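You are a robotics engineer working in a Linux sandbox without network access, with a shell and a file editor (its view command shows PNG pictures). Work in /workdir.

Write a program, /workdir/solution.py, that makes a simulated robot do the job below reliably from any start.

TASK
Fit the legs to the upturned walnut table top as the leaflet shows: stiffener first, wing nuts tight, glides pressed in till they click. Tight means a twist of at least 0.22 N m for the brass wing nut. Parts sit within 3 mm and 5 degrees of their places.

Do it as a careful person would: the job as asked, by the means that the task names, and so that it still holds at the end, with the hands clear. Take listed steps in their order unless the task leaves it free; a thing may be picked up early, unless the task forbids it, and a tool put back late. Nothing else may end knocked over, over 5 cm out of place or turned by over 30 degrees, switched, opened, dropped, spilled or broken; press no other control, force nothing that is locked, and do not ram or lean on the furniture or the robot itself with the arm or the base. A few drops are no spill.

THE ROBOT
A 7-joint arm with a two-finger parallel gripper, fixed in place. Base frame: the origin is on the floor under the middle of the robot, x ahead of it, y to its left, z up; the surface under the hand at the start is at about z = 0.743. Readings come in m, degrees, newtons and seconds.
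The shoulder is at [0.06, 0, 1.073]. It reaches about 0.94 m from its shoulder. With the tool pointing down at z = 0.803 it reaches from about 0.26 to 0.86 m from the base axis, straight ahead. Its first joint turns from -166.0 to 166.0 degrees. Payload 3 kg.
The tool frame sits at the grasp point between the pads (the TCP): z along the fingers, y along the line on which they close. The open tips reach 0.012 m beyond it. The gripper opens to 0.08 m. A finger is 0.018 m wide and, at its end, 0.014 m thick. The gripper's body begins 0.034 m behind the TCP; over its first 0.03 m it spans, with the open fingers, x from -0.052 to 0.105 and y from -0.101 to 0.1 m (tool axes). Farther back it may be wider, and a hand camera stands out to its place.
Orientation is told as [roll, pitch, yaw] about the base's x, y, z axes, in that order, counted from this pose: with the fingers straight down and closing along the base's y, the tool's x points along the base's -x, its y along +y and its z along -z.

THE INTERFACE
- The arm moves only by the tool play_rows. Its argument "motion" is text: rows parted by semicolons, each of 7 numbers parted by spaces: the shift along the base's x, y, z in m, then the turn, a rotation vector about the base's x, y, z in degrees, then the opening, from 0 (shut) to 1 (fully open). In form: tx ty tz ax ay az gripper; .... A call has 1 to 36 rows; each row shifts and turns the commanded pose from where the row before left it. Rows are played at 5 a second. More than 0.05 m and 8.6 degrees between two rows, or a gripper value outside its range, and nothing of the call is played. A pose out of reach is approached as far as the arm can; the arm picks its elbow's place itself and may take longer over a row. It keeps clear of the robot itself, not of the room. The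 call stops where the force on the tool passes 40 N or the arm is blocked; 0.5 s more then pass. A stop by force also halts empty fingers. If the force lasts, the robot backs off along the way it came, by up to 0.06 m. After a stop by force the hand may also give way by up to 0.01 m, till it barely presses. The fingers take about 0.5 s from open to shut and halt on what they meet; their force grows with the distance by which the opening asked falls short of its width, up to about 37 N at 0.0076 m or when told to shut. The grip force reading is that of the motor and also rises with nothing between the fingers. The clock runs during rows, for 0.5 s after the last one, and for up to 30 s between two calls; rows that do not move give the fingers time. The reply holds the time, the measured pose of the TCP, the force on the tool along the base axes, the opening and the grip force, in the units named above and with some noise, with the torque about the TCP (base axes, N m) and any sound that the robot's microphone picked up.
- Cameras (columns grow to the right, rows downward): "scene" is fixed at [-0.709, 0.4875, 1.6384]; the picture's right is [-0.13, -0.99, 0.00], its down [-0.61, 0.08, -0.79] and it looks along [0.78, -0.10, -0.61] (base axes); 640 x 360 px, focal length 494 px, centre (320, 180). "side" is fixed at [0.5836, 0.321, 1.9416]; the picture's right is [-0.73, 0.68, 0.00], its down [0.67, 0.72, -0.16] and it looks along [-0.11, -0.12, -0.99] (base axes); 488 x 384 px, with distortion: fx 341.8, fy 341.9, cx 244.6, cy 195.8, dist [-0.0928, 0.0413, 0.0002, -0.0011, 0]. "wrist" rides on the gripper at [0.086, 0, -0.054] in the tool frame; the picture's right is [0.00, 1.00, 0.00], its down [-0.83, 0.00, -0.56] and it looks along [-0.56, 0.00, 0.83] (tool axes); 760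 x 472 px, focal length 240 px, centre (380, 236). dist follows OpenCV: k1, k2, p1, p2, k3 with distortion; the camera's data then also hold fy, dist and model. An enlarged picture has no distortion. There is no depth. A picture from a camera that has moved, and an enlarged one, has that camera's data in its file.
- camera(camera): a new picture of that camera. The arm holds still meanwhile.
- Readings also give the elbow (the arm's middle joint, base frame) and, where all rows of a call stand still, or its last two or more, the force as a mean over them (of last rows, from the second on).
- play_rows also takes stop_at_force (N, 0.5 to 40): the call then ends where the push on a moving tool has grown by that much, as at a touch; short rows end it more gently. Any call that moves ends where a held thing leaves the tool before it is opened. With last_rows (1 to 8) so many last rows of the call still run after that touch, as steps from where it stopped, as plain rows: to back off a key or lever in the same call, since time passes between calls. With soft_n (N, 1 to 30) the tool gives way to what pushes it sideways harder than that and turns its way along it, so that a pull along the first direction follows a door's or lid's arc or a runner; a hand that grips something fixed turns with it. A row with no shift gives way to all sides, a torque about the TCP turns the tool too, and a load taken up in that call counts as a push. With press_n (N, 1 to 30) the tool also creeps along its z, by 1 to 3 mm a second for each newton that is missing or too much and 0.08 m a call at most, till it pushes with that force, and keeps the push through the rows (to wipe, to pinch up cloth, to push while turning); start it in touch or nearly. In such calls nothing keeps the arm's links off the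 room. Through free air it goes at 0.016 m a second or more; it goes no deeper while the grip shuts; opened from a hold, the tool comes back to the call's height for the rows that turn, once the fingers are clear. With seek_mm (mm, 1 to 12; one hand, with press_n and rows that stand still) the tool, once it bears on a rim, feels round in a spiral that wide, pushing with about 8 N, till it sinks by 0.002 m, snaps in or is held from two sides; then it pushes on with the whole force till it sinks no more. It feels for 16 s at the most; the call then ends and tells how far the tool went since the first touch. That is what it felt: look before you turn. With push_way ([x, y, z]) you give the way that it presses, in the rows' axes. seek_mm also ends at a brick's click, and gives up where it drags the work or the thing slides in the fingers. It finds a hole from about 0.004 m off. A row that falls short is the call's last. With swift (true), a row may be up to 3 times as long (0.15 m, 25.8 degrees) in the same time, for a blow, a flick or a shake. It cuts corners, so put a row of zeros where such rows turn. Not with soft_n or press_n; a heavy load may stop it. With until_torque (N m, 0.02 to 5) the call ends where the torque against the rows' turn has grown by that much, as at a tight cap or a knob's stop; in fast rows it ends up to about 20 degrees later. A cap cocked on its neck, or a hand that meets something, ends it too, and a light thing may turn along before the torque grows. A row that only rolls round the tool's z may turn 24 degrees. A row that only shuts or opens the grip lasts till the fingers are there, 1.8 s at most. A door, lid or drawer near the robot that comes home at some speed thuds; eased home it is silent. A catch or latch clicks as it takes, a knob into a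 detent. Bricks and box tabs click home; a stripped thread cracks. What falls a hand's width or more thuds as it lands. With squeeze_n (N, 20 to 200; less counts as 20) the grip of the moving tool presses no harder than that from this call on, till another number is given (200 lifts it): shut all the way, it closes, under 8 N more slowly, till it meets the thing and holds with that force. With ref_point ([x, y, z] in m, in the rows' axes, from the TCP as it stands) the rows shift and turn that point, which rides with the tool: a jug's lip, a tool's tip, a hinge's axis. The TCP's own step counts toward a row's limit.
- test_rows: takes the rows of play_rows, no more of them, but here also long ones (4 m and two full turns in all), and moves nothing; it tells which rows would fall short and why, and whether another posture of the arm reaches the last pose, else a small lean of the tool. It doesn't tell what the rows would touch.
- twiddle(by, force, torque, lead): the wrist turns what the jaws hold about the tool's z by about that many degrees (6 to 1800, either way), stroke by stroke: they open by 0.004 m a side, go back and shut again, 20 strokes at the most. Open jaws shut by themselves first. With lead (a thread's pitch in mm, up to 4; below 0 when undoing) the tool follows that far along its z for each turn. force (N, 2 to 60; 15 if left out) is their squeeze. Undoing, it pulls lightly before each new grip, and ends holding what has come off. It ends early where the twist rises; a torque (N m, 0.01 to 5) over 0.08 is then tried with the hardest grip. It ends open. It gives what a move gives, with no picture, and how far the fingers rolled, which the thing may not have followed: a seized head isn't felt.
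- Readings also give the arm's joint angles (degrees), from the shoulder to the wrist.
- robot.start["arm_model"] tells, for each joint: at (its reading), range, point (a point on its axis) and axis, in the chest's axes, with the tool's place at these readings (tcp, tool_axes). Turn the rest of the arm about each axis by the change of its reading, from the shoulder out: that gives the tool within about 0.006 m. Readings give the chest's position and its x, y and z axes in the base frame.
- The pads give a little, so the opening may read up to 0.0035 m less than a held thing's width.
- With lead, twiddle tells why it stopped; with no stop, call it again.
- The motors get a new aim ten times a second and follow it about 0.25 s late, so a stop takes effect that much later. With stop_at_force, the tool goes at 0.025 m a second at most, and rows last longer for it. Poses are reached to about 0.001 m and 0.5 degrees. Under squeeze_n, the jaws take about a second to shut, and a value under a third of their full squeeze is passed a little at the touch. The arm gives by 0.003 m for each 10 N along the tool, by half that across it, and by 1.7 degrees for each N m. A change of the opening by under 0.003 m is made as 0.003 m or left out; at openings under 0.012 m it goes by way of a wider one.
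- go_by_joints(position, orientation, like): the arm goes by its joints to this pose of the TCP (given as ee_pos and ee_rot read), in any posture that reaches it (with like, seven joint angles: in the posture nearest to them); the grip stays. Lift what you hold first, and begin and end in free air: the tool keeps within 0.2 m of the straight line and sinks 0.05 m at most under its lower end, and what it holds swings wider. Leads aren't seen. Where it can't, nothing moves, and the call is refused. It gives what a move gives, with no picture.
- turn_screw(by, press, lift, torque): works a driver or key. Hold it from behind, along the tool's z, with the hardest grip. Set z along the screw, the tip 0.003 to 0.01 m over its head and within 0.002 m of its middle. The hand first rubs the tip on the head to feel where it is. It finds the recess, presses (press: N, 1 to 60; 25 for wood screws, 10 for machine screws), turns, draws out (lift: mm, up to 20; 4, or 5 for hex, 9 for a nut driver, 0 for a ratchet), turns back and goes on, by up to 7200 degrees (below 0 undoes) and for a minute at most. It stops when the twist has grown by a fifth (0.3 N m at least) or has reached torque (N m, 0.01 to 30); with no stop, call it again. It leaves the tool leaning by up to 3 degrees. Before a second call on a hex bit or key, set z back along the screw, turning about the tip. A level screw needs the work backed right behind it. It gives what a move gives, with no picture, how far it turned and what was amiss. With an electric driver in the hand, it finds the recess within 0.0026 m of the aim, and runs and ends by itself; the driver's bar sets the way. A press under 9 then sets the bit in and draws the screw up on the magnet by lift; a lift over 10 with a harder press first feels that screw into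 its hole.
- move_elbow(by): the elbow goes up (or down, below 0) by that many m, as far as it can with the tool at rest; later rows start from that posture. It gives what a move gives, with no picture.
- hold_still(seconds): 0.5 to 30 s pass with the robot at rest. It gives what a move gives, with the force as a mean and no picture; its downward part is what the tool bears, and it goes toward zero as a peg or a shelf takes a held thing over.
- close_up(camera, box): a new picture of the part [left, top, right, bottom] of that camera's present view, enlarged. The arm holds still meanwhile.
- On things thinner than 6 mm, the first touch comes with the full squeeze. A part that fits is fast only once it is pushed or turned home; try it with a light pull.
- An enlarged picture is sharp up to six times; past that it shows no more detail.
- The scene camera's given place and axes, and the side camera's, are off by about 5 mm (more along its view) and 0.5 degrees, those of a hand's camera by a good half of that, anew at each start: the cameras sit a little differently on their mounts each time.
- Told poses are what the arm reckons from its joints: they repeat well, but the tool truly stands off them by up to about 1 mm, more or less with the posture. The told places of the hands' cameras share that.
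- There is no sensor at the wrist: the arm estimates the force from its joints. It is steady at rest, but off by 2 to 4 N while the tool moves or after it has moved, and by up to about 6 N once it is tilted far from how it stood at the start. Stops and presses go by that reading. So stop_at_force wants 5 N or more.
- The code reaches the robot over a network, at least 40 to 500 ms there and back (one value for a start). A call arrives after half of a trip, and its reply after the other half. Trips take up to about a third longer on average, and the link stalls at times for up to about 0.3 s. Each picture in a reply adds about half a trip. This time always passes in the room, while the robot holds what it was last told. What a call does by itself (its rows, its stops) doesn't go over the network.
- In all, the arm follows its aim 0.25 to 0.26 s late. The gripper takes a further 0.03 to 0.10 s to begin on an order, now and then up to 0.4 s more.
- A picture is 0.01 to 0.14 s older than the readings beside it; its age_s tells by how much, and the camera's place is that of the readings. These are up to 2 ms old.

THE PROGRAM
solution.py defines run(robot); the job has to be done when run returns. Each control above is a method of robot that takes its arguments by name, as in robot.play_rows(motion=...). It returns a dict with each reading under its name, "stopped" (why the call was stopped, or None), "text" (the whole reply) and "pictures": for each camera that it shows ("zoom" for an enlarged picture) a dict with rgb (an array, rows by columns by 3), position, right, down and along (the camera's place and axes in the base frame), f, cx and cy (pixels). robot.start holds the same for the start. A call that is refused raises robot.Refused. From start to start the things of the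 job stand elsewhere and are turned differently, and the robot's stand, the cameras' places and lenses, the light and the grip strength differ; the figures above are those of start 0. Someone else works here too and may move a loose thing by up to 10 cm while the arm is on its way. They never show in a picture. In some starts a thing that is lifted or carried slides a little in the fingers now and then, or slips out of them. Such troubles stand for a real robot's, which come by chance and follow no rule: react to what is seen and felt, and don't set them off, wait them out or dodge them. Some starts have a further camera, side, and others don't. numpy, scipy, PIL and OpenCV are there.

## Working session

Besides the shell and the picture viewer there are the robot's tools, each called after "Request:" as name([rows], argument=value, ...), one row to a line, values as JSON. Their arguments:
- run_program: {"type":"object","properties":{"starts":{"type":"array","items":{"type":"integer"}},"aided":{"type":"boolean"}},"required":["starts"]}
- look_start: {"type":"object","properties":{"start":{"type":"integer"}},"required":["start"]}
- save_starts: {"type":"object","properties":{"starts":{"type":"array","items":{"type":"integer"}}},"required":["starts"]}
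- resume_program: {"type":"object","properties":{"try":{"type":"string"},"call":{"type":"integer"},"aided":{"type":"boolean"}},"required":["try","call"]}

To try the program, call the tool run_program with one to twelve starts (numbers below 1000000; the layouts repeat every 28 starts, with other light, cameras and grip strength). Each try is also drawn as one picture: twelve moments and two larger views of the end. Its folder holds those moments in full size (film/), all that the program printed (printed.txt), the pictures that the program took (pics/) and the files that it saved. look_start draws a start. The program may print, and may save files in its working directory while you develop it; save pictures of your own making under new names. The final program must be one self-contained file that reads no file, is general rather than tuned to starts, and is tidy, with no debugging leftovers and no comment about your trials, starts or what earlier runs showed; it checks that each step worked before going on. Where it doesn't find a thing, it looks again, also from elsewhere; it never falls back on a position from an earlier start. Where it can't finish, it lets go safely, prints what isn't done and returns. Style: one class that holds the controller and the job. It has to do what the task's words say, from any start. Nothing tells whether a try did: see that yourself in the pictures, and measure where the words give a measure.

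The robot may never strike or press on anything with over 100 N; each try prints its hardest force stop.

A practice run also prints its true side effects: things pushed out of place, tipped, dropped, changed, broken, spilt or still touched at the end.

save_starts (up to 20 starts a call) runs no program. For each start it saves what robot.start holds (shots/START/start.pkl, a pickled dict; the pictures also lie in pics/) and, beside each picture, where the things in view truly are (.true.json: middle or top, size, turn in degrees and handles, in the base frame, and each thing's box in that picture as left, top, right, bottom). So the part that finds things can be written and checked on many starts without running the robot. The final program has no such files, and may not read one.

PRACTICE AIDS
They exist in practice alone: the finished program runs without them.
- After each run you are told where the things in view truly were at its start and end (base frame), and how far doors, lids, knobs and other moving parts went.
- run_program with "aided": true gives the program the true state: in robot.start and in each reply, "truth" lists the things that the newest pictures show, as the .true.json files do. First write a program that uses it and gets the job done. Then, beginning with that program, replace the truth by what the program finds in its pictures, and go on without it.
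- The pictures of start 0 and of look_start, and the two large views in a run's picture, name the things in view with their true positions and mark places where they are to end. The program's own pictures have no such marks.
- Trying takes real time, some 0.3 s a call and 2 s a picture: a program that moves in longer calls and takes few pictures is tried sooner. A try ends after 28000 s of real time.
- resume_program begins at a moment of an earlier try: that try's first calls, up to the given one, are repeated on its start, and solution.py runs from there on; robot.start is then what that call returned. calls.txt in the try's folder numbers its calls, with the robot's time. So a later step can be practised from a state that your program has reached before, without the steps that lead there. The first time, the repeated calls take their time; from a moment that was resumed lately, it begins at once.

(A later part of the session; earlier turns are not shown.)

```bash
cd /workdir && cat src/vis.py src/find.py
```

```text
# ---------------------------------------------------------------- fitting shapes to pictures
# A view has an image, a lens (f, cx, cy), the camera's pose and the solids of the hand.

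def view_of(picture):
    axes = Rotation.from_matrix(np.transpose([picture[name] for name in ("right", "down", "along")]))
    return Record(rgb=picture["rgb"], image=cv2.GaussianBlur(picture["rgb"].astype(np.float32), (0, 0), 0.8),
                  f=picture["f"], centre=np.array([picture["cx"], picture["cy"]]) - 0.5,
                  camera=pose(picture["position"], axes.as_matrix()), blinds=[])


def pixels_of(view, in_camera):
    depth = np.maximum(in_camera[..., 2:], 1e-3)
    return in_camera[..., :2] / depth * view.f + view.centre


def drawn(model, in_camera, view):
    """Where a shape's edge samples fall in the picture, and the unit normals of the edges there."""
    samples = samples_of(model, inverse(in_camera)[:3, 3])
    spots = pixels_of(view, apply(in_camera, samples[:, 0]))
    along = unit(pixels_of(view, apply(in_camera, samples[:, 0] + 1e-4 * samples[:, 1])) - spots)
    return spots, along[:, ::-1] * (1, -1)


def in_sight(model, in_camera, view):
    eye = inverse(in_camera)[:3, 3]
    samples = samples_of(model, eye)
    rays = unit(eye - samples[:, 0])
    points = apply(in_camera, samples[:, 0])
    spots = pixels_of(view, points)
    seen = (np.einsum("nfk,nk->nf", samples[:, 2:], rays).max(axis=1) > 0.03) & (points[:, 2] > 0.02)
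    seen &= np.all((spots > 4) & (spots < np.array(view.image.shape[1::-1]) - 5), axis=1)
    seen[seen] = ~hidden(samples[seen, 0], eye, model.solids)
    seen[seen] = ~hidden(points[seen], np.zeros(3), view.blinds)
    return seen


def colours_at(image, spots):
    grid = spots.astype(np.float32)
    return cv2.remap(image, grid[..., 0], grid[..., 1], cv2.INTER_LINEAR, borderMode=cv2.BORDER_REPLICATE)


def edges_near(view, spots, normals, reach):
    """For each sample, the signed distance in pixels to the likeliest edge, and that edge's clearness."""
    steps = np.arange(-reach - 2, reach + 2.1, 0.5)
    across = spots[:, None] + steps[:, None] * normals[:, None]
    along = (normals[:, ::-1] * (1, -1))[:, None]
    profile = np.mean([colours_at(view.image, across + offset * along) for offset in (-2, 0, 2)], axis=0)
    slope = np.linalg.norm(profile[:, 4:] - profile[:, :-4], axis=2)
    clear = slope / (profile[:, 2:-2].mean(axis=2) + 40)
    steps = steps[2:-2]
    peak = np.zeros(slope.shape, bool)
    peak[:, 1:-1] = (slope[:, 1:-1] >= slope[:, :-2]) & (slope[:, 1:-1] > slope[:, 2:])
    merit = peak * clear / (clear + 0.12) * np.exp(-0.7 * (steps / reach) ** 2)
    rows, best = np.arange(len(spots)), np.clip(merit.argmax(axis=1), 1, len(steps) - 2)
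    before, middle, after = (slope[rows, best + offset] for offset in (-1, 0, 1))
    fine = np.clip(0.25 * (before - after) / np.minimum(before - 2 * middle + after, -1e-6), -0.25, 0.25)
    return steps[best] + fine, np.clip((clear[rows, best] - 0.03) / 0.09, 0, 1) * peak[rows, best]


def fit_edges(views, staged, slack, reaches=(8, 5, 3, 2, 2)):
    """Find the changes (about as large as slack) with which staged(changes, view), a shape and its pose
    in the camera, lies on the pictures' edges. Also tells what share of the samples found an edge."""
    slack = np.array(slack, float)
    free = np.flatnonzero(slack)
    changes, support = np.zeros(len(slack)), 0.0
    for reach in reaches:
        slopes, gaps, trust = [], [], []
        for view in views:
            model, place = staged(changes, view)
            seen = in_sight(model, place, view)
            if not seen.any():
                continue
            spots, normals = (values[seen] for values in drawn(model, place, view))
            gap, clear = edges_near(view, spots, normals, reach)
            tried = [drawn(*staged(changes + 0.01 * slack * (np.arange(len(slack)) == index), view), view)[0]
                     for index in free]
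            slopes.append(100 * np.einsum("pnk,nk->np", np.array(tried)[:, seen] - spots, normals))
            gaps.append(gap)
            trust.append(clear)
        if not gaps:
            return changes, 0.0
        slopes, gaps, trust = map(np.concatenate, (slopes, gaps, trust))
        step = np.zeros(len(free))
        for width in np.geomspace(reach, max(0.6, reach / 5), 6):
            weight = trust / (1 + ((gaps - slopes @ step) / width) ** 2) ** 2 / (4 * width ** 2)
            step = np.linalg.solve(slopes.T * weight @ slopes + np.eye(len(free)),
                                   slopes.T * weight @ gaps - changes[free] / slack[free])
        changes[free] += step * slack[free]
        support = float(np.mean(trust * (np.abs(gaps - slopes @ step) < 1.5)))
    return changes, support


# ---------------------------------------------------------------- finding things in pictures

SEARCHED = (0.72, 0.36)


def silhouette(view, solids):
    """The pixels that these solids, given in the camera's axes, take up."""
    mask = np.zeros(view.image.shape[:2], np.uint8)
    for solid in solids:
        ahead = solid.corners[:, 2] > 0.02
        front, back = solid.corners[ahead][:, None], solid.corners[~ahead]
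        cuts = front + (back - front) * (front[..., 2:] - 0.02) / (front[..., 2:] - back[:, 2:])
        if ahead.any():
            spots = pixels_of(view, np.vstack([front[:, 0], cuts.reshape(-1, 3)]))
            cv2.fillConvexPoly(mask, cv2.convexHull(spots.round().astype(np.int32)), 1)
    return mask


def uncovered(view, solids):
    """The pixels that these solids leave free; those on which parts may lie don't count."""
    return cv2.dilate(silhouette(view, [solid for solid in solids if not solid.bears]), np.ones((5, 5), np.uint8)) ^ 1


def floor_plan(view, plane, half, cell):
    """What a view shows of a plane (given as a pose), as seen from straight above, and where it shows it."""
    x, y = np.meshgrid(*(np.arange(-reach, reach + cell / 2, cell) for reach in half))
    in_camera = apply(inverse(view.camera) @ plane, np.stack([x, y, 0 * x], axis=-1))
    spots = pixels_of(view, in_camera)
    shown = (in_camera[..., 2] > 0.02) & np.all((spots > 0) & (spots < view.image.shape[1::-1]), axis=-1)
    return colours_at(view.image, spots), shown & (colours_at(uncovered(view, view.blinds), spots) == 1)


def contrasts(values, shown, inner, outer, cell, yaws):
    """By how much a rectangle stands out from the band round it, for each of its yaws and each cell."""
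    cells = int(np.hypot(*outer) / cell) + 1
    offsets = np.stack(np.meshgrid(*[np.arange(-cells, cells + 1) * cell] * 2), axis=-1)
    layers = np.dstack([values * shown, shown]).astype(np.float32)
    scores = []
    for yaw in yaws:
        local = np.abs(offsets @ turn(Z, yaw)[:2, :2])
        inside = np.all(local <= inner, axis=-1)
        sums = [cv2.filter2D(layers, -1, (mask / mask.sum()).astype(np.float32), borderType=cv2.BORDER_CONSTANT)
                for mask in (inside, np.all(local <= outer, axis=-1) & ~inside)]
        within, around = (total[..., 0] / np.maximum(total[..., 1], 0.02) for total in sums)
        scores.append((within - around) * np.sqrt(np.clip(np.minimum(sums[0][..., 1], sums[1][..., 1]), 0, 1)))
    return np.array(scores)


def peaks_of(scores, plane, half, cell, yaws, count, apart):
    """The highest scores, no two of them close together, each with its pose on the plane."""
    best, peaks = scores.max(axis=0), []
    for _ in range(count):
        row, column = np.unravel_index(best.argmax(), best.shape)
        place = level((column * cell - half[0], row * cell - half[1], 0), yaws[scores[:, row, column].argmax()])
        peaks.append((best[row, column], plane @ place))
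        cv2.circle(best, (int(column), int(row)), int(apart / cell), -1.0, -1)
    return peaks


def top_guesses(views):
    """Likely poses of the walnut top, a rectangle that is redder than its surroundings."""
    plane, half, cell, yaws = pose((0.2, 0, BENCH + TOP_HEIGHT)), (0.9, 0.9), 0.008, np.arange(0, 180, 3)
    scores = 0
    for view in views:
        colours, shown = floor_plan(view, plane, half, cell)
        red = np.log(colours[..., 0] + 12) - np.log(colours[..., 1] + 12)
        red = np.clip(red - np.median(red[shown]), -0.05, 0.25)
        scores = scores + contrasts(red, shown, (0.2, 0.145), (0.24, 0.185), cell, yaws)
    return [place for _, place in peaks_of(scores, plane, half, cell, yaws, 3, 0.25)]


def colour_clue(kind, colours, walnut):
    """How well each colour suits that kind of thing, from 0 to 1, judged against the walnut's colour."""
    logs = np.log(colours + 12) - np.log(walnut + 12)
    blue, bright = logs[..., 2] - logs[..., 0], logs[..., 1]
    if kind == "nut":
        return np.clip((-0.1 - blue) / 0.2, 0, 1)
    if kind in ("top", "holder", "bench"):
        return np.clip((0.18 - abs(blue - 0.03)) / 0.06, 0, 1)
    lit = {"frame": 0.1 - bright, "stiffener": bright + 0.6, "glide": bright + 0.1}.get(kind, bright + 0.35)
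    return np.clip((blue - 0.14) / 0.12, 0, 1) * np.clip(lit / 0.2, 0, 1)


def bench_outline(view, plane, walnut):
    """Corners of the part of the wooden bench that the view shows, in the plane's axes."""
    colours, shown = floor_plan(view, plane, SEARCHED, 0.004)
    wood = cv2.morphologyEx(np.uint8(shown & (colour_clue("bench", colours, walnut) > 0.9)), cv2.MORPH_OPEN,
                            np.ones((5, 5), np.uint8))
    return cv2.convexHull(cv2.findNonZero(wood))[:, 0] * 0.004 - SEARCHED if wood.any() else np.zeros((0, 2))


def blobs_of(kind, view, plane, outline, walnut, last_seen):
    """Poses on the plane, within the outline, where something has the colour and size of that kind of part;
    the clearest first, and those near the point where such a part was last seen, if there is one."""
    cell, yaws, inner, outer, apart = 0.002, [0], (0.009, 0.009), (0.024, 0.024), 0.025
    if kind in ("stiffener", "frame"):
        cell, yaws, apart = 0.004, np.arange(0, 180, 3), 0.08
        inner, outer = ((0.148, 0.006), (0.17, 0.022)) if kind == "stiffener" else ((0.022, 0.135), (0.04, 0.155))
    colours, shown = floor_plan(view, plane, SEARCHED, cell)
    bench = cv2.fillConvexPoly(np.zeros(shown.shape, np.uint8), np.int32((outline + SEARCHED) / cell), 1)
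    bench = cv2.erode(bench, np.ones((int(0.02 / cell),) * 2, np.uint8))
    scores = contrasts(colour_clue(kind, colours, walnut) * bench, shown, inner, outer, cell, yaws)
    peaks = [(score - (0 if last_seen is None else 2 * np.linalg.norm(place[:2, 3] - last_seen[:2])), place)
             for score, place in peaks_of(scores, plane, SEARCHED, cell, yaws, 12, apart) if score > 0.2]
    return [place for _, place in sorted(peaks, key=lambda peak: -peak[0])]


def fallen_frames(view, plane, outline, walnut, near):
    """Poses, near a point and in any attitude, in which a frame covers the most of its colour and little else."""
    bench = silhouette(view, [Record(corners=apply(inverse(view.camera) @ plane, np.pad(outline, ((0, 0), (0, 1)))))])
    clue = np.minimum(colour_clue("frame", view.image, walnut) - 0.5, bench) * uncovered(view, view.blinds)
    clue = cv2.resize(np.float32(clue), None, fx=0.25, fy=0.25, interpolation=cv2.INTER_AREA)

    def covered(blocks):
        mask = np.zeros(clue.shape, np.float32)
        for spots in blocks:
            cv2.fillConvexPoly(mask, cv2.convexHull(spots), 1.0, shift=2)
        return np.vdot(mask, clue)

    # A trial is the x and y of the frame's middle, the height of its lowest point, and its roll, pitch and yaw.
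    middle, chance = CORNERS["frame"].mean(axis=0), np.random.default_rng(0)
    mean, spread = np.array([*near[:2], plane[2, 3] + 0.01, 0, 0, 0]), np.array([0.12, 0.12, 0.02, 130, 20, 100])
    trials = mean + spread * chance.uniform(-1, 1, (30000, 6))
    for scatter in np.geomspace(0.2, 0.01, 12):
        turns = Rotation.from_euler("yxz", trials[:, 3:], degrees=True).as_matrix()
        points = (CORNERS["frame"] - middle) @ turns.transpose(0, 2, 1)
        centres = trials[:, :3] - np.outer(points[..., 2].min(axis=1), Z)
        spots = np.clip(pixels_of(view, apply(inverse(view.camera), points + centres[:, None])) - 1.5, -4000, 4000)
        order = np.argsort([-covered(blocks) for blocks in np.int32(spots).reshape(len(trials), -1, 8, 2)])
        best = order[np.sort(np.unique(np.round(trials[order, 3::2] / 30), axis=0, return_index=True)[1])][:24]
        varied = trials[best] + scatter * spread * chance.normal(size=(150, len(best), 6))
        trials = np.vstack([trials[best], *np.clip(varied, mean - spread, mean + spread)])
    return [pose(centres[index], turns[index]) @ pose(-middle) for index in best[:8]]


def buried(view, thing):
    """Whether much of a thing would lie inside the things that the view knows of, or most of a small one behind them."""
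    points = apply(inverse(view.camera) @ thing.place, SHAPES[thing.kind].edges[:, 0])
    depths = [(points @ solid.planes[:, :3].T + solid.planes[:, 3]).max(axis=1) for solid in view.blinds]
    return (np.mean(np.min(depths, axis=0) < -0.001) > 0.2
            or thing.kind in SMALL and hidden(points, np.zeros(3), view.blinds, 0.001).mean() > 0.7)


def colour_match(view, kind, place, walnut):
    """The share of a thing that the view shows, and how well that coincides with a patch of its colour."""
    in_camera = inverse(view.camera) @ place
    points, inside = apply(in_camera, SHAPES[kind].edges[:, 0]), silhouette(view, placed(in_camera, SHAPES[kind].solids))
    free = uncovered(view, [solid for solid in view.blinds if hidden(points, np.zeros(3), [solid], 0.001).any()])
    band = 2 * int(0.005 * view.f / np.linalg.norm(in_camera[:3, 3])) + 3
    around = cv2.dilate(inside, np.ones((band, band), np.uint8)) & uncovered(view, view.blinds)
    judged = (inside & free | around) == 1
    clue, inside = colour_clue(kind, view.image[judged], walnut), inside[judged]
    shown = cv2.remap(free, pixels_of(view, points).astype(np.float32)[None], None, cv2.INTER_NEAREST).mean()
    return Record(shown=shown, overlap=float((clue * inside).sum() / (np.maximum(clue, inside).sum() + 1)))


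def edge_layers(view, spread):
    """How clear the picture's edges are in each of 12 directions, each edge widened by so many pixels."""
    slopes = np.stack([cv2.Sobel(view.image, -1, *order) / 4 for order in ((1, 0), (0, 1))], axis=-1)
    strength = np.linalg.norm(slopes, axis=-1)
    steepest = np.take_along_axis(slopes, strength.argmax(axis=-1)[..., None, None], axis=2)[:, :, 0]
    clear = np.clip((np.linalg.norm(strength, axis=-1) / (view.image.mean(axis=-1) + 40) - 0.03) / 0.12, 0, 1)
    facing = np.degrees(np.arctan2(steepest[..., 1], steepest[..., 0]))
    kernel = np.ones((2 * spread + 1,) * 2, np.uint8)
    return np.array([cv2.dilate(clear * (np.abs(wrap(facing - 15 * index, 180)) < 15), kernel) for index in range(12)])


def search_edges(view, model, places, reach, step, ways):
    """Slide the shape two ways from each of these poses; gives where each lies best on the edges, best first."""
    offsets = np.array(list(product(np.arange(-reach, reach + step / 2, step), repeat=2))) @ ways
    distance = np.linalg.norm(places[0][:3, 3] - view.camera[:3, 3])
    layers = edge_layers(view, int(np.ceil(0.5 * step * view.f / distance)))
    found = []
    for place in places:
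        in_camera = inverse(view.camera) @ place
        seen = in_sight(model, in_camera, view)
        if seen.sum() < 12:
            continue
        normals = drawn(model, in_camera, view)[1][seen]
        points = apply(in_camera, samples_of(model, inverse(in_camera)[:3, 3])[seen, 0])
        spots = pixels_of(view, points + (offsets @ view.camera[:3, :3])[:, None]).round().astype(int)
        columns, rows = np.clip(spots, 0, np.array(view.image.shape[1::-1]) - 1).T
        facing = (np.degrees(np.arctan2(normals[:, 1], normals[:, 0])) / 15).round().astype(int) % 12
        scores = layers[facing[:, None], rows, columns].sum(axis=0) / (seen.sum() + 6)
        scores -= 0.02 * np.linalg.norm(offsets, axis=1) / reach
        found.append((scores.max(), shifted(place, offsets[scores.argmax()])))
    return [place for _, place in sorted(found, key=lambda entry: -entry[0])]


def fit_pose(views, kind, place, slack, reaches, pivot=None):
    """Fit a thing's shape to the views; the slack of its pose is counted in the pivot's axes, if there is one."""
    pivot = pose(place[:3, 3]) if pivot is None else pivot

    def moved(change):
        return pivot @ nudged(np.eye(4), change) @ inverse(pivot) @ place

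    def staged(change, view):
        return SHAPES[kind], inverse(view.camera) @ moved(change)

    change, support = fit_edges(views, staged, slack, reaches)
    return Record(kind=kind, place=moved(change), support=support)


def fits_of(views, kind, guesses, reach, step, slack, count, pivot=None):
    """Fit a thing from the most promising guesses, each slid along those of the first two axes that have slack."""
    pixels = 2 * step * views[0].f / np.linalg.norm(guesses[0][:3, 3] - views[0].camera[:3, 3])
    ways = (np.eye(4) if pivot is None else pivot)[:3, :2] * np.sign(slack[:2])
    return [fit_pose(views, kind, start, slack, np.geomspace(max(pixels, 5), 2, 5).round(), pivot)
            for start in search_edges(views[0], SHAPES[kind], guesses, reach, step, ways.T)[:count]]
```

```bash
cd /workdir && cat src/plan.py
```

```text
# ---------------------------------------------------------------- room for the hand
# A chart holds the height of the highest thing over each cell of the bench, once for each margin,
# and the poses of the hand that have not worked out.

TIP, OPEN = 0.0129, 0.08
SHOULDER = np.array([0.06, 0.0, 1.073])
UPPER_ARM, FOREARM, LONGEST, SHORTEST, MOST_TWIST = 0.3266, 0.3928, 0.713, 0.235, 156
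CELL, CHART_CORNER, CHART_SIZE = 0.002, np.array([-0.5, -1.1]), (850, 1100)
BARE, CLOSE, NEAR, ROOMY = 0.0, 0.002, 0.006, 0.016
LEANS = (0, *(side * lean for lean in (10, 20, 27, 34, 41, 45, 49) for side in (1, -1)))

SKINS = {kind: skin_of([solid.corners for solid in model.solids], CELL) for kind, model in SHAPES.items()}
CAMERA_BOX = corners_of((-0.014,) * 3, (0.014,) * 3) @ turn(Y, -34).T + (0.092, 0, -0.062)
BODY_SKIN = skin_of([np.vstack([corners_of((-0.022, -0.102, -0.05), (0.022, 0.102, -0.034)),
                                corners_of((-0.032, -0.104, -0.16), (0.032, 0.104, -0.08))]),
                     corners_of((-0.053, -0.017, -0.08), (-0.02, 0.017, -0.035)),
                     np.vstack([CAMERA_BOX, corners_of((0.02, -0.014, -0.125), (0.03, 0.014, -0.095))]),
                     drum(0.046, -0.2, -0.103, count=12).solids[0].corners], 0.01)
FINGER_SKIN = skin_of([corners_of((-0.009, 0, -0.008), (0.009, 0.0145, TIP)), finger_solids(0.0)[3]], 0.004)
BOWL = np.array([turn(Z, yaw) @ turn(Y, pitch) @ X for yaw in range(0, 360, 20) for pitch in range(0, 91, 20)])


def cells_of(points):
    return tuple(np.clip(((points[:, :2] - CHART_CORNER) / CELL).astype(int), 0, np.array(CHART_SIZE) - 1).T)


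def chart_of(clouds, floor, shunned):
    heights = np.full(CHART_SIZE, floor, np.float32)
    for points in clouds:
        np.maximum.at(heights, cells_of(points), points[:, 2].astype(np.float32))
    sizes = {margin: 2 * round(margin / CELL) + 1 for margin in (BARE, CLOSE, NEAR, ROOMY)}
    return Record(heights={margin: cv2.dilate(heights, cv2.getStructuringElement(cv2.MORPH_ELLIPSE, (size, size)))
                           for margin, size in sizes.items()}, shunned=shunned)


def depth_in(chart, points, margin):
    """How far the points would have to rise to be clear."""
    return float((chart.heights[margin][cells_of(points)] - points[:, 2]).max())


def finger_skin(width):
    return np.vstack([(FINGER_SKIN + (0, width / 2, 0)) * (1, side, 1) for side in (-1, 1)])


def wrist_of(hand):
    """The two ends of the short link behind the hand."""
    front = hand[:3, 3] - 0.2104 * hand[:3, 2]
    back = SHOULDER - front
    return front, front + 0.088 * unit(back - (back @ hand[:3, 2]) * hand[:3, 2])


def forearm_of(hand):
    """The way from the wrist along the forearm, with the elbow at its highest; also the way to the shoulder."""
    line = SHOULDER - wrist_of(hand)[1]
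    stretch, back = np.linalg.norm(line), unit(line)
    bend = np.degrees(np.arccos(min(1.0, (FOREARM ** 2 + stretch ** 2 - UPPER_ARM ** 2) / (2 * FOREARM * stretch))))
    return turn(unit(np.cross(back, Z)), bend + 12) @ back, back


def arm_skin(hand):
    """The underside of the wrist and of the forearm, which bulges to its left, wherever the elbow may swing."""
    (front, wrist), (steepest, back), shares = wrist_of(hand), forearm_of(hand), np.linspace(-1, 1, 5)
    forearms = Rotation.from_rotvec(np.outer(35 * shares, back), degrees=True).apply(steepest)
    across = np.cross(hand[:3, 2], wrist - front)
    swing = np.arctan(forearms[-1] @ across / (forearms[-1] @ (wrist - front)))
    links = Rotation.from_rotvec(np.outer(swing * shares, hand[:3, 2])).apply(wrist - front)
    lefts = unit(np.cross(hand[:3, 2], links))
    centres = [front + links + aside * lefts + along * forearms
               for aside, along in ((0, 0), (0.04, 0), (0.08, 0), (0.065, 0.08), (0.03, 0.16), (0, 0.24))]
    return (np.vstack([front, front + links / 2, *centres])[:, None] + 0.055 * BOWL).reshape(-1, 3)


def body_depth(chart, hand, margin):
    return depth_in(chart, np.vstack([apply(hand, BODY_SKIN), arm_skin(hand)]), margin) + margin / 2


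def lifted_clear(chart, hand, skin):
    """The pose, raised as far as the hand and these points on it need to be well clear of everything."""
    return shifted(hand, Z * max(0.0, body_depth(chart, hand, ROOMY) + 0.006,
                                 depth_in(chart, apply(hand, skin), ROOMY) + 0.012))


def hand_at(position, yaw, tilt=(0, 0, 0)):
    return pose(position, turn(tilt, 1.0) @ turn(Z, yaw) @ FINGERS_DOWN)


def stance_of(hand):
    """The hand's pose as position, tilt and yaw, the yaw counted the way that the last joint can turn."""
    tilt, middle = aligning(-Z, hand[:3, 2]), heading(hand[:3, 3] - SHOULDER) + 45
    yaw = heading(-(tilt.T @ hand[:3, 0]))
    return np.r_[hand[:3, 3], turn_vector(tilt), middle + wrap(yaw - middle)]


def clear_of_shoulder(hand):
    """The pose, moved outward if the arm can't fold up that far."""
    front = wrist_of(hand)[0] - SHOULDER
    lack = SHORTEST + 0.07 - np.linalg.norm(front[:2])
    return shifted(hand, max(0.0, lack) * unit(front * (1, 1, 0)))


def side_on(place):
    """A pose of the hand from which a bar lies right across the wrist camera's picture."""
    way = (place[:3, 3] - SHOULDER) * (1, 1, 0)
    spot = SHOULDER + unit(way) * np.clip(np.linalg.norm(way), 0.38, 0.72)
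    return hand_at((*spot[:2], BENCH + 0.17), heading(way) + wrap(heading(place[:3, 1]) - heading(way), 180))


def way_between(start, end, step=0.04, angle=8.0):
    first, last = stance_of(start), stance_of(end)
    change = last - first
    count = max(np.linalg.norm(change[:3]) / step, (np.linalg.norm(change[3:6]) + abs(change[6])) / angle, 1)
    stances = np.linspace(first, last, int(np.ceil(count - 1e-6)) + 1)[1:]
    return [hand_at(stance[:3], stance[6], stance[3:6]) for stance in stances]


def alike(first, second):
    """Whether two poses of the hand differ by little more than their height."""
    change = change_between(first, second)
    return np.linalg.norm(change[:2]) < 0.015 and np.linalg.norm(change[3:]) < 13


def strain_of(chart, hand):
    """How awkward a pose of the hand is; infinite where it is out of reach or has no room."""
    stretch, lean = np.linalg.norm(wrist_of(hand)[1] - SHOULDER), angle_between(hand[:3, 2], -Z)
    if not SHORTEST < stretch < LONGEST or lean > 56:
        return np.inf
    twist = abs(stance_of(hand)[6] - heading(hand[:3, 3] - SHOULDER) - 45)
    forearm, back = forearm_of(hand)
    flex = angle_between(back, -hand[:3, 2]) - angle_between(back, forearm)
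    if twist > MOST_TWIST or flex < -22 or body_depth(chart, hand, NEAR) > 0:
        return np.inf
    return (200 * max(0.0, stretch - 0.695) + 30 * max(0.0, 0.28 - stretch) + (twist / 130) ** 4 + lean / 20
            + max(0.0, 19 - flex) / 15 + 1.5 * (body_depth(chart, hand, ROOMY) > 0)
            + 4 * sum(alike(hand, other) for other in chart.shunned))


# ---------------------------------------------------------------- grips

def pinch(point, closing, width, wanted, needed, cost=0.0, gap=0.014, squared=None, play=0.0):
    """A way to take a part: the point and the closing direction in its axes, its width there, how far the pads should
    and must reach below that point, how much wider they open, which of its axes they turn to lie between them and,
    where they meet a thin edge, by how much they may stand off it to either side."""
    return Record(point=np.array(point), closing=closing, width=width, wanted=wanted, needed=needed, cost=cost, gap=gap,
                  turn=np.eye(3) if squared is None else aligning(squared, closing), play=play)


def pinches_of(kind, place):
    up = place[2, :3]
    across = unit(np.cross(Z, up)) if abs(up[2]) < 0.997 else X
    if kind == "stiffener":
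        return [pinch((x, 0, 0.007), Y, 0.014, 0.0008, -0.001, 60 * abs(x)) for x in np.linspace(-0.08, 0.08, 9)]
    if kind == "frame":
        heights, needed = ((0.095,), 0.012) if up[2] > 0.8 else ((0.06, 0.075, 0.09), 0.005)
        return [pinch((0, side * (0.1073 + 0.173 * z), z), turn(X, -9.8 * side) @ Y, 0.022, 0.014, needed,
                      40 * (z - heights[0]), gap=0.024) for side in (-1, 1) for z in heights]
    if kind == "nut" and abs(up[2]) < 0.75:
        return [pinch((0, 0, 0.007), unit(Z - up[2] * up), 0.0145, 0.005, 0.001, 2, gap=0.018, squared=Z),
                *[pinch((0, 0, 0.013), X, 0.038, 0.012, 0.004)] * bool(abs(up[0]) < 0.14)]
    if kind == "nut":
        return [pinch((0, 0, 0.013), X, 0.039, 0.009 if up[2] > 0 else 0.006, 0.0015, 2, play=0.0075),
                *(pinch((0, 0, 0.005), toward(90 + yaw), 0.016, 0.0035, 0.0, abs(yaw) / 15) for yaw in range(-18, 19, 9))]
    closings = [turn(Z, yaw) @ across for yaw in range(0, 180, 15)]
    if kind == "washer":
        return [pinch(CENTRES[kind], closing, 0.024, 0.006, -0.0012, play=0.0075) for closing in closings]
    if abs(up[2]) < 0.97:
        return [pinch((0, 0, 0.018), across, 0.026, 0.005, 0.002)]
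    return [pinch((0, 0, 0.0155), closing, 0.026, 0.004, 0.002) for closing in closings]


def finger_room(others, way, hand, point, reach):
    """The best way to fit the fingers in round a point: opened less, moved aside or raised; None if there is none."""
    best, sideways = None, unit(np.cross(hand[:3, 1], Z))
    asides = way.play * np.array([0, -0.4, 0.4, -0.7, 0.7, -1, 1]) if way.play else [0]
    for margin, gap, aside in product((CLOSE, BARE), (way.gap, 0.007), asides):
        cost = 1.5 * (gap < way.gap) + 3 * (margin < CLOSE) + 200 * abs(aside)
        if best and cost >= best.cost:
            continue
        start = shifted(hand, aside * sideways)
        fingers = apply(start, np.vstack([finger_skin(way.width + gap), finger_skin(way.width - 0.002)]))
        lift = max(0.0, depth_in(others, fingers, margin) + 0.001)
        x, _, z = apply(inverse(start), point - lift * Z)
        cover = min(TIP - z, 0.009 - abs(x)) if way.play else reach - lift
        lack = max(0.0, 0.003 - cover) if way.play else 0.0
        cost += (1.5 * (depth_in(others, fingers, NEAR) > lift) + 300 * lift
                 + lack * (1500 + 60 * angle_between(hand[:3, 2], -Z)))
        if cover >= way.needed and cost < (best.cost if best else np.inf):
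            best = Record(hand=shifted(start, lift * Z), pinch=way, opening=way.width + gap, cost=cost,
                          deeper=(lift + 0.002) * (min(lift, lack) > 0.001))
    return best


def grips_on(thing, chart, others):
    """All poses in which the hand can take a thing, given the charts with and without that thing."""
    found = []
    for way in pinches_of(thing.kind, thing.place):
        point, closing = apply(thing.place, way.point), thing.place[:3, :3] @ way.closing
        if abs(closing[2]) > 0.38:
            continue
        roll = aligning(closing * (1, 1, 0), closing)
        for side, lean in product((-90, 90), LEANS):
            rotation = roll @ turn(Z, heading(closing) + side) @ turn(Y, lean) @ FINGERS_DOWN
            tips = (corners_of((-0.009, 0, TIP - 0.0038), (0.009, 0, TIP - 0.0038)) @ rotation[2]).min()
            reach = way.wanted + 0.003 * abs(np.sin(np.radians(lean)))
            hand = pose(point - rotation @ (0, 0, 0.0038) - roll[:, 2] * (reach + tips), rotation)
            grip = finger_room(others, way, hand, point, reach)
            if grip:
                grip.cost += way.cost + strain_of(chart, grip.hand)
                grip.part = thing.place @ pose(way.point, way.turn) @ pose(-way.point)
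                found.append(grip)
    return sorted((grip for grip in found if np.isfinite(grip.cost)), key=lambda grip: grip.cost)


# For each kind: the turn after which its seat repeats, the height over the seat at which it enters, the least
# and the most height at which it may be let go, and the height at which it then comes to rest.
ENTRIES = {
    "stiffener": Record(period=180, entry=0.014, least=0.004, most=0.012, rest=0.0),
    "frame": Record(period=180, entry=0.020, least=0.0003, most=0.002, rest=0.0),
    "washer": Record(period=15, entry=0.016, least=0.003, most=0.011, rest=0.0),
    "nut": Record(period=15, entry=0.014, least=0.0078, most=0.009, rest=0.0079),
    "glide": Record(period=15, entry=0.010, least=0.002, most=0.006, rest=0.0015),
}

# The tilts through which a part that lies wrong can be righted step by step.
RIGHTING = {"frame": (16,), "nut": (20, 32, 40, 115), "glide": (48, 90, 98, 104)}


def misfit(kind, place, seat):
    """How far a part stands off its seat at the most, sideways and upward."""
    yaw = heading(seat[:3, :3].T @ place[:3, 0])
    ideal = seat @ level((0, 0, 0), yaw if kind in SMALL else yaw - wrap(yaw, 180))
    offsets = apply(place, CORNERS[kind]) - apply(ideal, CORNERS[kind])
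    return np.linalg.norm(offsets[:, :2], axis=1).max(), offsets[:, 2].max()


def poses_in(kind, seat):
    """How a part may lie that has gone into its seat, all the way or not."""
    if kind == "stiffener":
        return [seat, *(seat @ pose((side * 0.005, 0, 0.007), turn(Y, -side * 2.7)) for side in (-1, 1))]
    return [seat @ level((0, 0, height), yaw) for height in np.arange(0, ENTRIES[kind].entry + 0.002, 0.002)
            for yaw in range(0, 180, 10 if kind == "nut" else 180)]


def drops_into(kind, seat):
    """The ways to let a held part go into its seat, as a function of how it is held."""
    way = ENTRIES[kind]
    drops = [Record(place=seat @ level((0, 0, 0), yaw), least=way.least, most=way.most, cost=0.0)
             for yaw in range(0, 360, way.period)]
    return lambda held: drops


def drops_onto(thing, top, others, groove_filled):
    """The ways to set a held part down on the top: as nearly upright as may be, or else as it lies now.
    At the top's ends the hand has room to lean far, so parts that lie wrong are also righted there."""
    lying = inverse(top) @ thing.place
    tilt, across = tilt_of(lying), thing.kind == "frame" and groove_filled
    spots = [np.array([x, y, 0.0]) for x in (0, -0.065, 0.065) for y in (0.04, -0.04, 0.105, -0.105)]
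    spots = [spot for spot in spots if depth_in(others, apply(top, spot + BOWL * (0.025, 0.025, 0)), ROOMY) < 0]
    spots = spots[:4] if thing.kind in SMALL else spots + [x * X for x in (-0.105, 0, 0.105)] * across
    ends = [np.array([x, 0, 0]) for x in (-0.183, 0.183)]

    def drops(held):
        attitudes, closing = [(np.eye(3), 0.0)], heading(held[1, :3])
        attitudes += [(turn(X, side * less) @ turn(Z, -closing), less / 12)
                      for less in RIGHTING.get(thing.kind, ()) if less < tilt - 25 for side in (-1, 1)]
        if thing.kind == "nut" and abs(held[1, 2]) > 0.9:
            attitudes = [(turn(X, 90) @ turn(Z, yaw), 30.0) for yaw in (18, -18, 162, -162)]
        elif tilt > 20 and lying[2, 3] < -0.005:
            attitudes.append((lying[:3, :3], 22.0))
        for rotation, cost in [*attitudes, (FINGERS_DOWN @ held[:3, :3], 40.0 if tilt > 20 else 60.0)]:
            if (rotation @ held[2, :3])[2] > -0.55:
                continue
            for spot, yaw in product(spots + ends * (thing.kind == "nut" and 0 < cost < 4), range(0, 360, 30)):
                place = resting(thing.kind, turn(Z, yaw) @ rotation, spot, 0.0)
                skin = apply(place, SKINS[thing.kind][::7])
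                on_top, in_groove = (np.all(np.abs(skin[:, :2]) < half, axis=1) for half in ((0.197, 0.142), (0.16, 0.014)))
                if on_top.all() and (across or not in_groove.any()) and depth_in(others, apply(top, skin), NEAR) < 0.001:
                    remote = np.linalg.norm(spot if thing.kind in SMALL else change_between(lying, place) * (2, 2, 0, 0, 0, 0.003))
                    crosswise = 4 * abs(place[0, 2]) * (cost > 5)
                    yield Record(place=top @ place, least=0.0005, most=0.014, cost=cost + crosswise + 12 * remote)
    return drops


def best_drop(chart, held, width, drops):
    """The least awkward of the drops, with the height at which the fingers have room to let go; or None."""
    fingers, best = finger_skin(width + 0.004), None
    for drop in drops:
        hand = drop.place @ inverse(held)
        if hand[2, 2] > -0.55:
            continue
        height = max(drop.least, depth_in(chart, apply(hand, fingers), CLOSE) + 0.0017)
        if height <= drop.most:
            strain = drop.cost + strain_of(chart, shifted(hand, height * Z)) + 150 * (height - drop.least)
            if strain < (best.strain if best else np.inf):
                best = Record(**{**vars(drop), "height": height, "strain": strain})
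    return best


def best_grip(thing, chart, others, drops, near, pull):
    """The least awkward grip with which a thing can be taken and brought to one of the drops; or None.
    Each degree by which it differs from the pose near counts against it with the weight pull."""
    grips = grips_on(thing, chart, others)
    for grip in grips:
        grip.cost += pull * (angle_between(grip.hand[:3, 2], near[:3, 2]) + abs(stance_of(grip.hand) - stance_of(near))[6])
    best = None
    for grip in sorted(grips, key=lambda grip: grip.cost):
        if best and grip.cost > best.cost - 0.3:
            break
        held = inverse(grip.hand) @ grip.part
        drop = best_drop(others, held, grip.pinch.width, drops(held))
        if drop and grip.cost + drop.strain < (best.cost if best else np.inf):
            grip.cost += drop.strain
            best = grip
    return best


def hovering(chart, kind, hand):
    """A pose over a seat, drawn back from the camera as far as the held part would hide that seat."""
    above = shifted(hand, (ENTRIES[kind].entry + 0.02) * Z)
    back = shifted(above, -(0.04 if kind == "frame" else 0.03 * max(0.0, hand[2, 0])) * unit(hand[:3, 0] * (1, 1, 0)))
    return back if np.isfinite(strain_of(chart, back)) else above


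def best_sweep(thing, chart, others, shifts):
    """How the narrowed fingers push a part by one of these shifts, best to where it can be taken; or None."""
    skin, best = apply(thing.place, SKINS[thing.kind][::5]), None
    middle, path = skin.mean(axis=0), np.linspace(0, 1, 9)[:, None, None]
    for shift in shifts:
        if depth_in(others, np.vstack(middle + (skin - middle) * (0.4, 0.4, 1) + path * shift), BARE) > 0.0015:
            continue
        grips = grips_on(Record(kind=thing.kind, place=shifted(thing.place, shift)), others, others)
        ahead, length = unit(shift), np.linalg.norm(shift)
        toil = grips[0].cost + 60 * length if grips else 40 - 60 * length
        for yaw, lean, aside in product(range(0, 360, 30), LEANS[:9], (0, -0.005, 0.005, -0.01, 0.01)):
            if best and toil + 500 * abs(aside) > best.cost:
                continue
            rotation = turn(Z, heading(ahead) + yaw) @ turn(Y, lean) @ FINGERS_DOWN
            fingers = finger_skin(0.012) @ rotation.T
            tips = fingers[fingers[:, 2] < fingers[:, 2].min() + 0.012]
            spot = (middle - tips.mean(axis=0)) * (1, 1, 0) + (skin[:, 2].min() + 0.002 - tips[:, 2].min()) * Z
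            spot += aside * np.cross(Z, ahead) - (((tips + spot) @ ahead).max() - (skin @ ahead).min() + 0.006) * ahead
            start, end, fingers = pose(spot, rotation), pose(spot + 1.15 * shift, rotation), fingers + spot
            if depth_in(chart, fingers, BARE) < 0 and depth_in(others, np.vstack(fingers + 1.15 * path * shift), BARE) < 0:
                cost = toil + 500 * abs(aside) + max(strain_of(chart, start), strain_of(others, end))
                if cost < (best.cost if best else np.inf):
                    best = Record(opening=0.012, start=start, end=end, cost=cost)
    return best


def best_tipping(thing, others):
    """How the fingers press down both wings of a nut that lies on its side with one wing raised, so that it comes
    to rest on them and can be taken by their tips; None for any other thing, or if there is no room."""
    up, axis = thing.place[2, :3], unit(thing.place[:3, 2] * (1, 1, 0) + 1e-9)
    if thing.kind != "nut" or abs(up[2]) > 0.2 or abs(up[0]) < 0.14:
        return None
    spot = apply(thing.place, (0, 0, 0.0275))
    spot[2] = apply(thing.place, SKINS["nut"])[:, 2].min() + TIP + 0.005
    end = min((hand_at(spot, heading(axis) + yaw) for yaw in (0, 180)), key=lambda hand: strain_of(others, hand))
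    if strain_of(others, end) > 7 or depth_in(others, apply(end, finger_skin(0.024)), CLOSE) > 0:
        return None
    return Record(opening=0.024, start=shifted(end, 0.014 * Z - 0.004 * axis), end=end)


def best_press(chart, point):
    """The least awkward pose in which the shut fingers touch a point from above."""
    hands = []
    for yaw, lean in product(range(0, 360, 20), LEANS[:7]):
        rotation = turn(Z, yaw) @ turn(Y, lean) @ FINGERS_DOWN
        hands.append(pose(point - rotation @ (-0.007 * np.sign(lean), 0, TIP), rotation))
    return min(hands, key=lambda hand: strain_of(chart, hand))


# ---------------------------------------------------------------- strokes on a wing nut
# A lane is a run of yaws through which the hand, at some lean, can turn between the frame's legs.

def best_orbit(chart, nut):
    """Poses in which one finger of the open hand circles clockwise round a nut's hub, each with the bearing
    at which that finger then stands from the nut; the hand keeps its attitude. Empty if there is no room."""
    best, least = [], np.inf
    for yaw, lean, side in product(range(0, 360, 10), (0, -8, 8), (-1, 1)):
        rotation, bearings = turn(Z, yaw) @ turn(Y, lean) @ FINGERS_DOWN, range(345, 0, -30)
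        middle = nut + 0.015 * Z - rotation @ (0, side * (OPEN / 2 + 0.0072), TIP - 0.005)
        hands = [pose(middle + turn(Z, yaw) @ (0.011 * ray + np.sign(ray) * (0.009, 0.0072, 0)), rotation)
                 for ray in map(toward, bearings)]
        strain = max(strain_of(chart, hand) for hand in hands[1::3])
        if strain < least and all(np.isfinite(strain_of(chart, hand))
                                  and depth_in(chart, apply(hand, finger_skin(OPEN)), CLOSE) < 0 for hand in hands):
            best, least = [Record(hand=hand, bearing=yaw + bearing) for hand, bearing in zip(hands, bearings)], strain
    return best


def turning_hand(nut, yaw, lean):
    return pose(nut + (TIP + 0.004) * Z, turn(Z, yaw) @ turn(Y, lean) @ FINGERS_DOWN)


def open_to(chart, hand):
    return np.isfinite(strain_of(chart, hand)) and not any(alike(hand, other) for other in chart.shunned)


def lanes_at(chart, nut):
    lanes = []
    yaws = heading(nut - SHOULDER) + 45 + np.arange(-MOST_TWIST, MOST_TWIST + 1, 3)
    for lean in (0, -12, 12, -22, 22, -32, 32):
        for free, run in groupby(yaws, lambda yaw: open_to(chart, turning_hand(nut, yaw, lean))):
            run = list(run)
            if free and len(run) > 4:
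                lanes.append(Record(lean=lean, first=run[-1], last=run[1]))
    return lanes


def best_stroke(lanes, wings):
    """The lane and the yaw at which to shut the fingers, so as to turn wings at this yaw farthest clockwise.

    Shut within about 25 degrees of the wings' line, the pads take the hub and drive the wings once they lag
    by 28; up to 55 degrees they wedge the wings on; beyond that they take them by their tips."""
    best = None
    for lane in lanes:
        for yaw in np.arange(lane.last, lane.first + 1, 3):
            lag = (wings - yaw + 15) % 180 - 15
            gain = yaw - lane.last + (lag - 28) * (lag < 55)
            merit = (min(gain, 50) - 15 * (lag > 26) - 6 * max(0, lag - 64) - 12 * max(0, 15 - gain)
                     - abs(lane.lean) / 2)
            if not best or merit > best[0]:
                best = merit, lane, yaw
    return best[1:]
```

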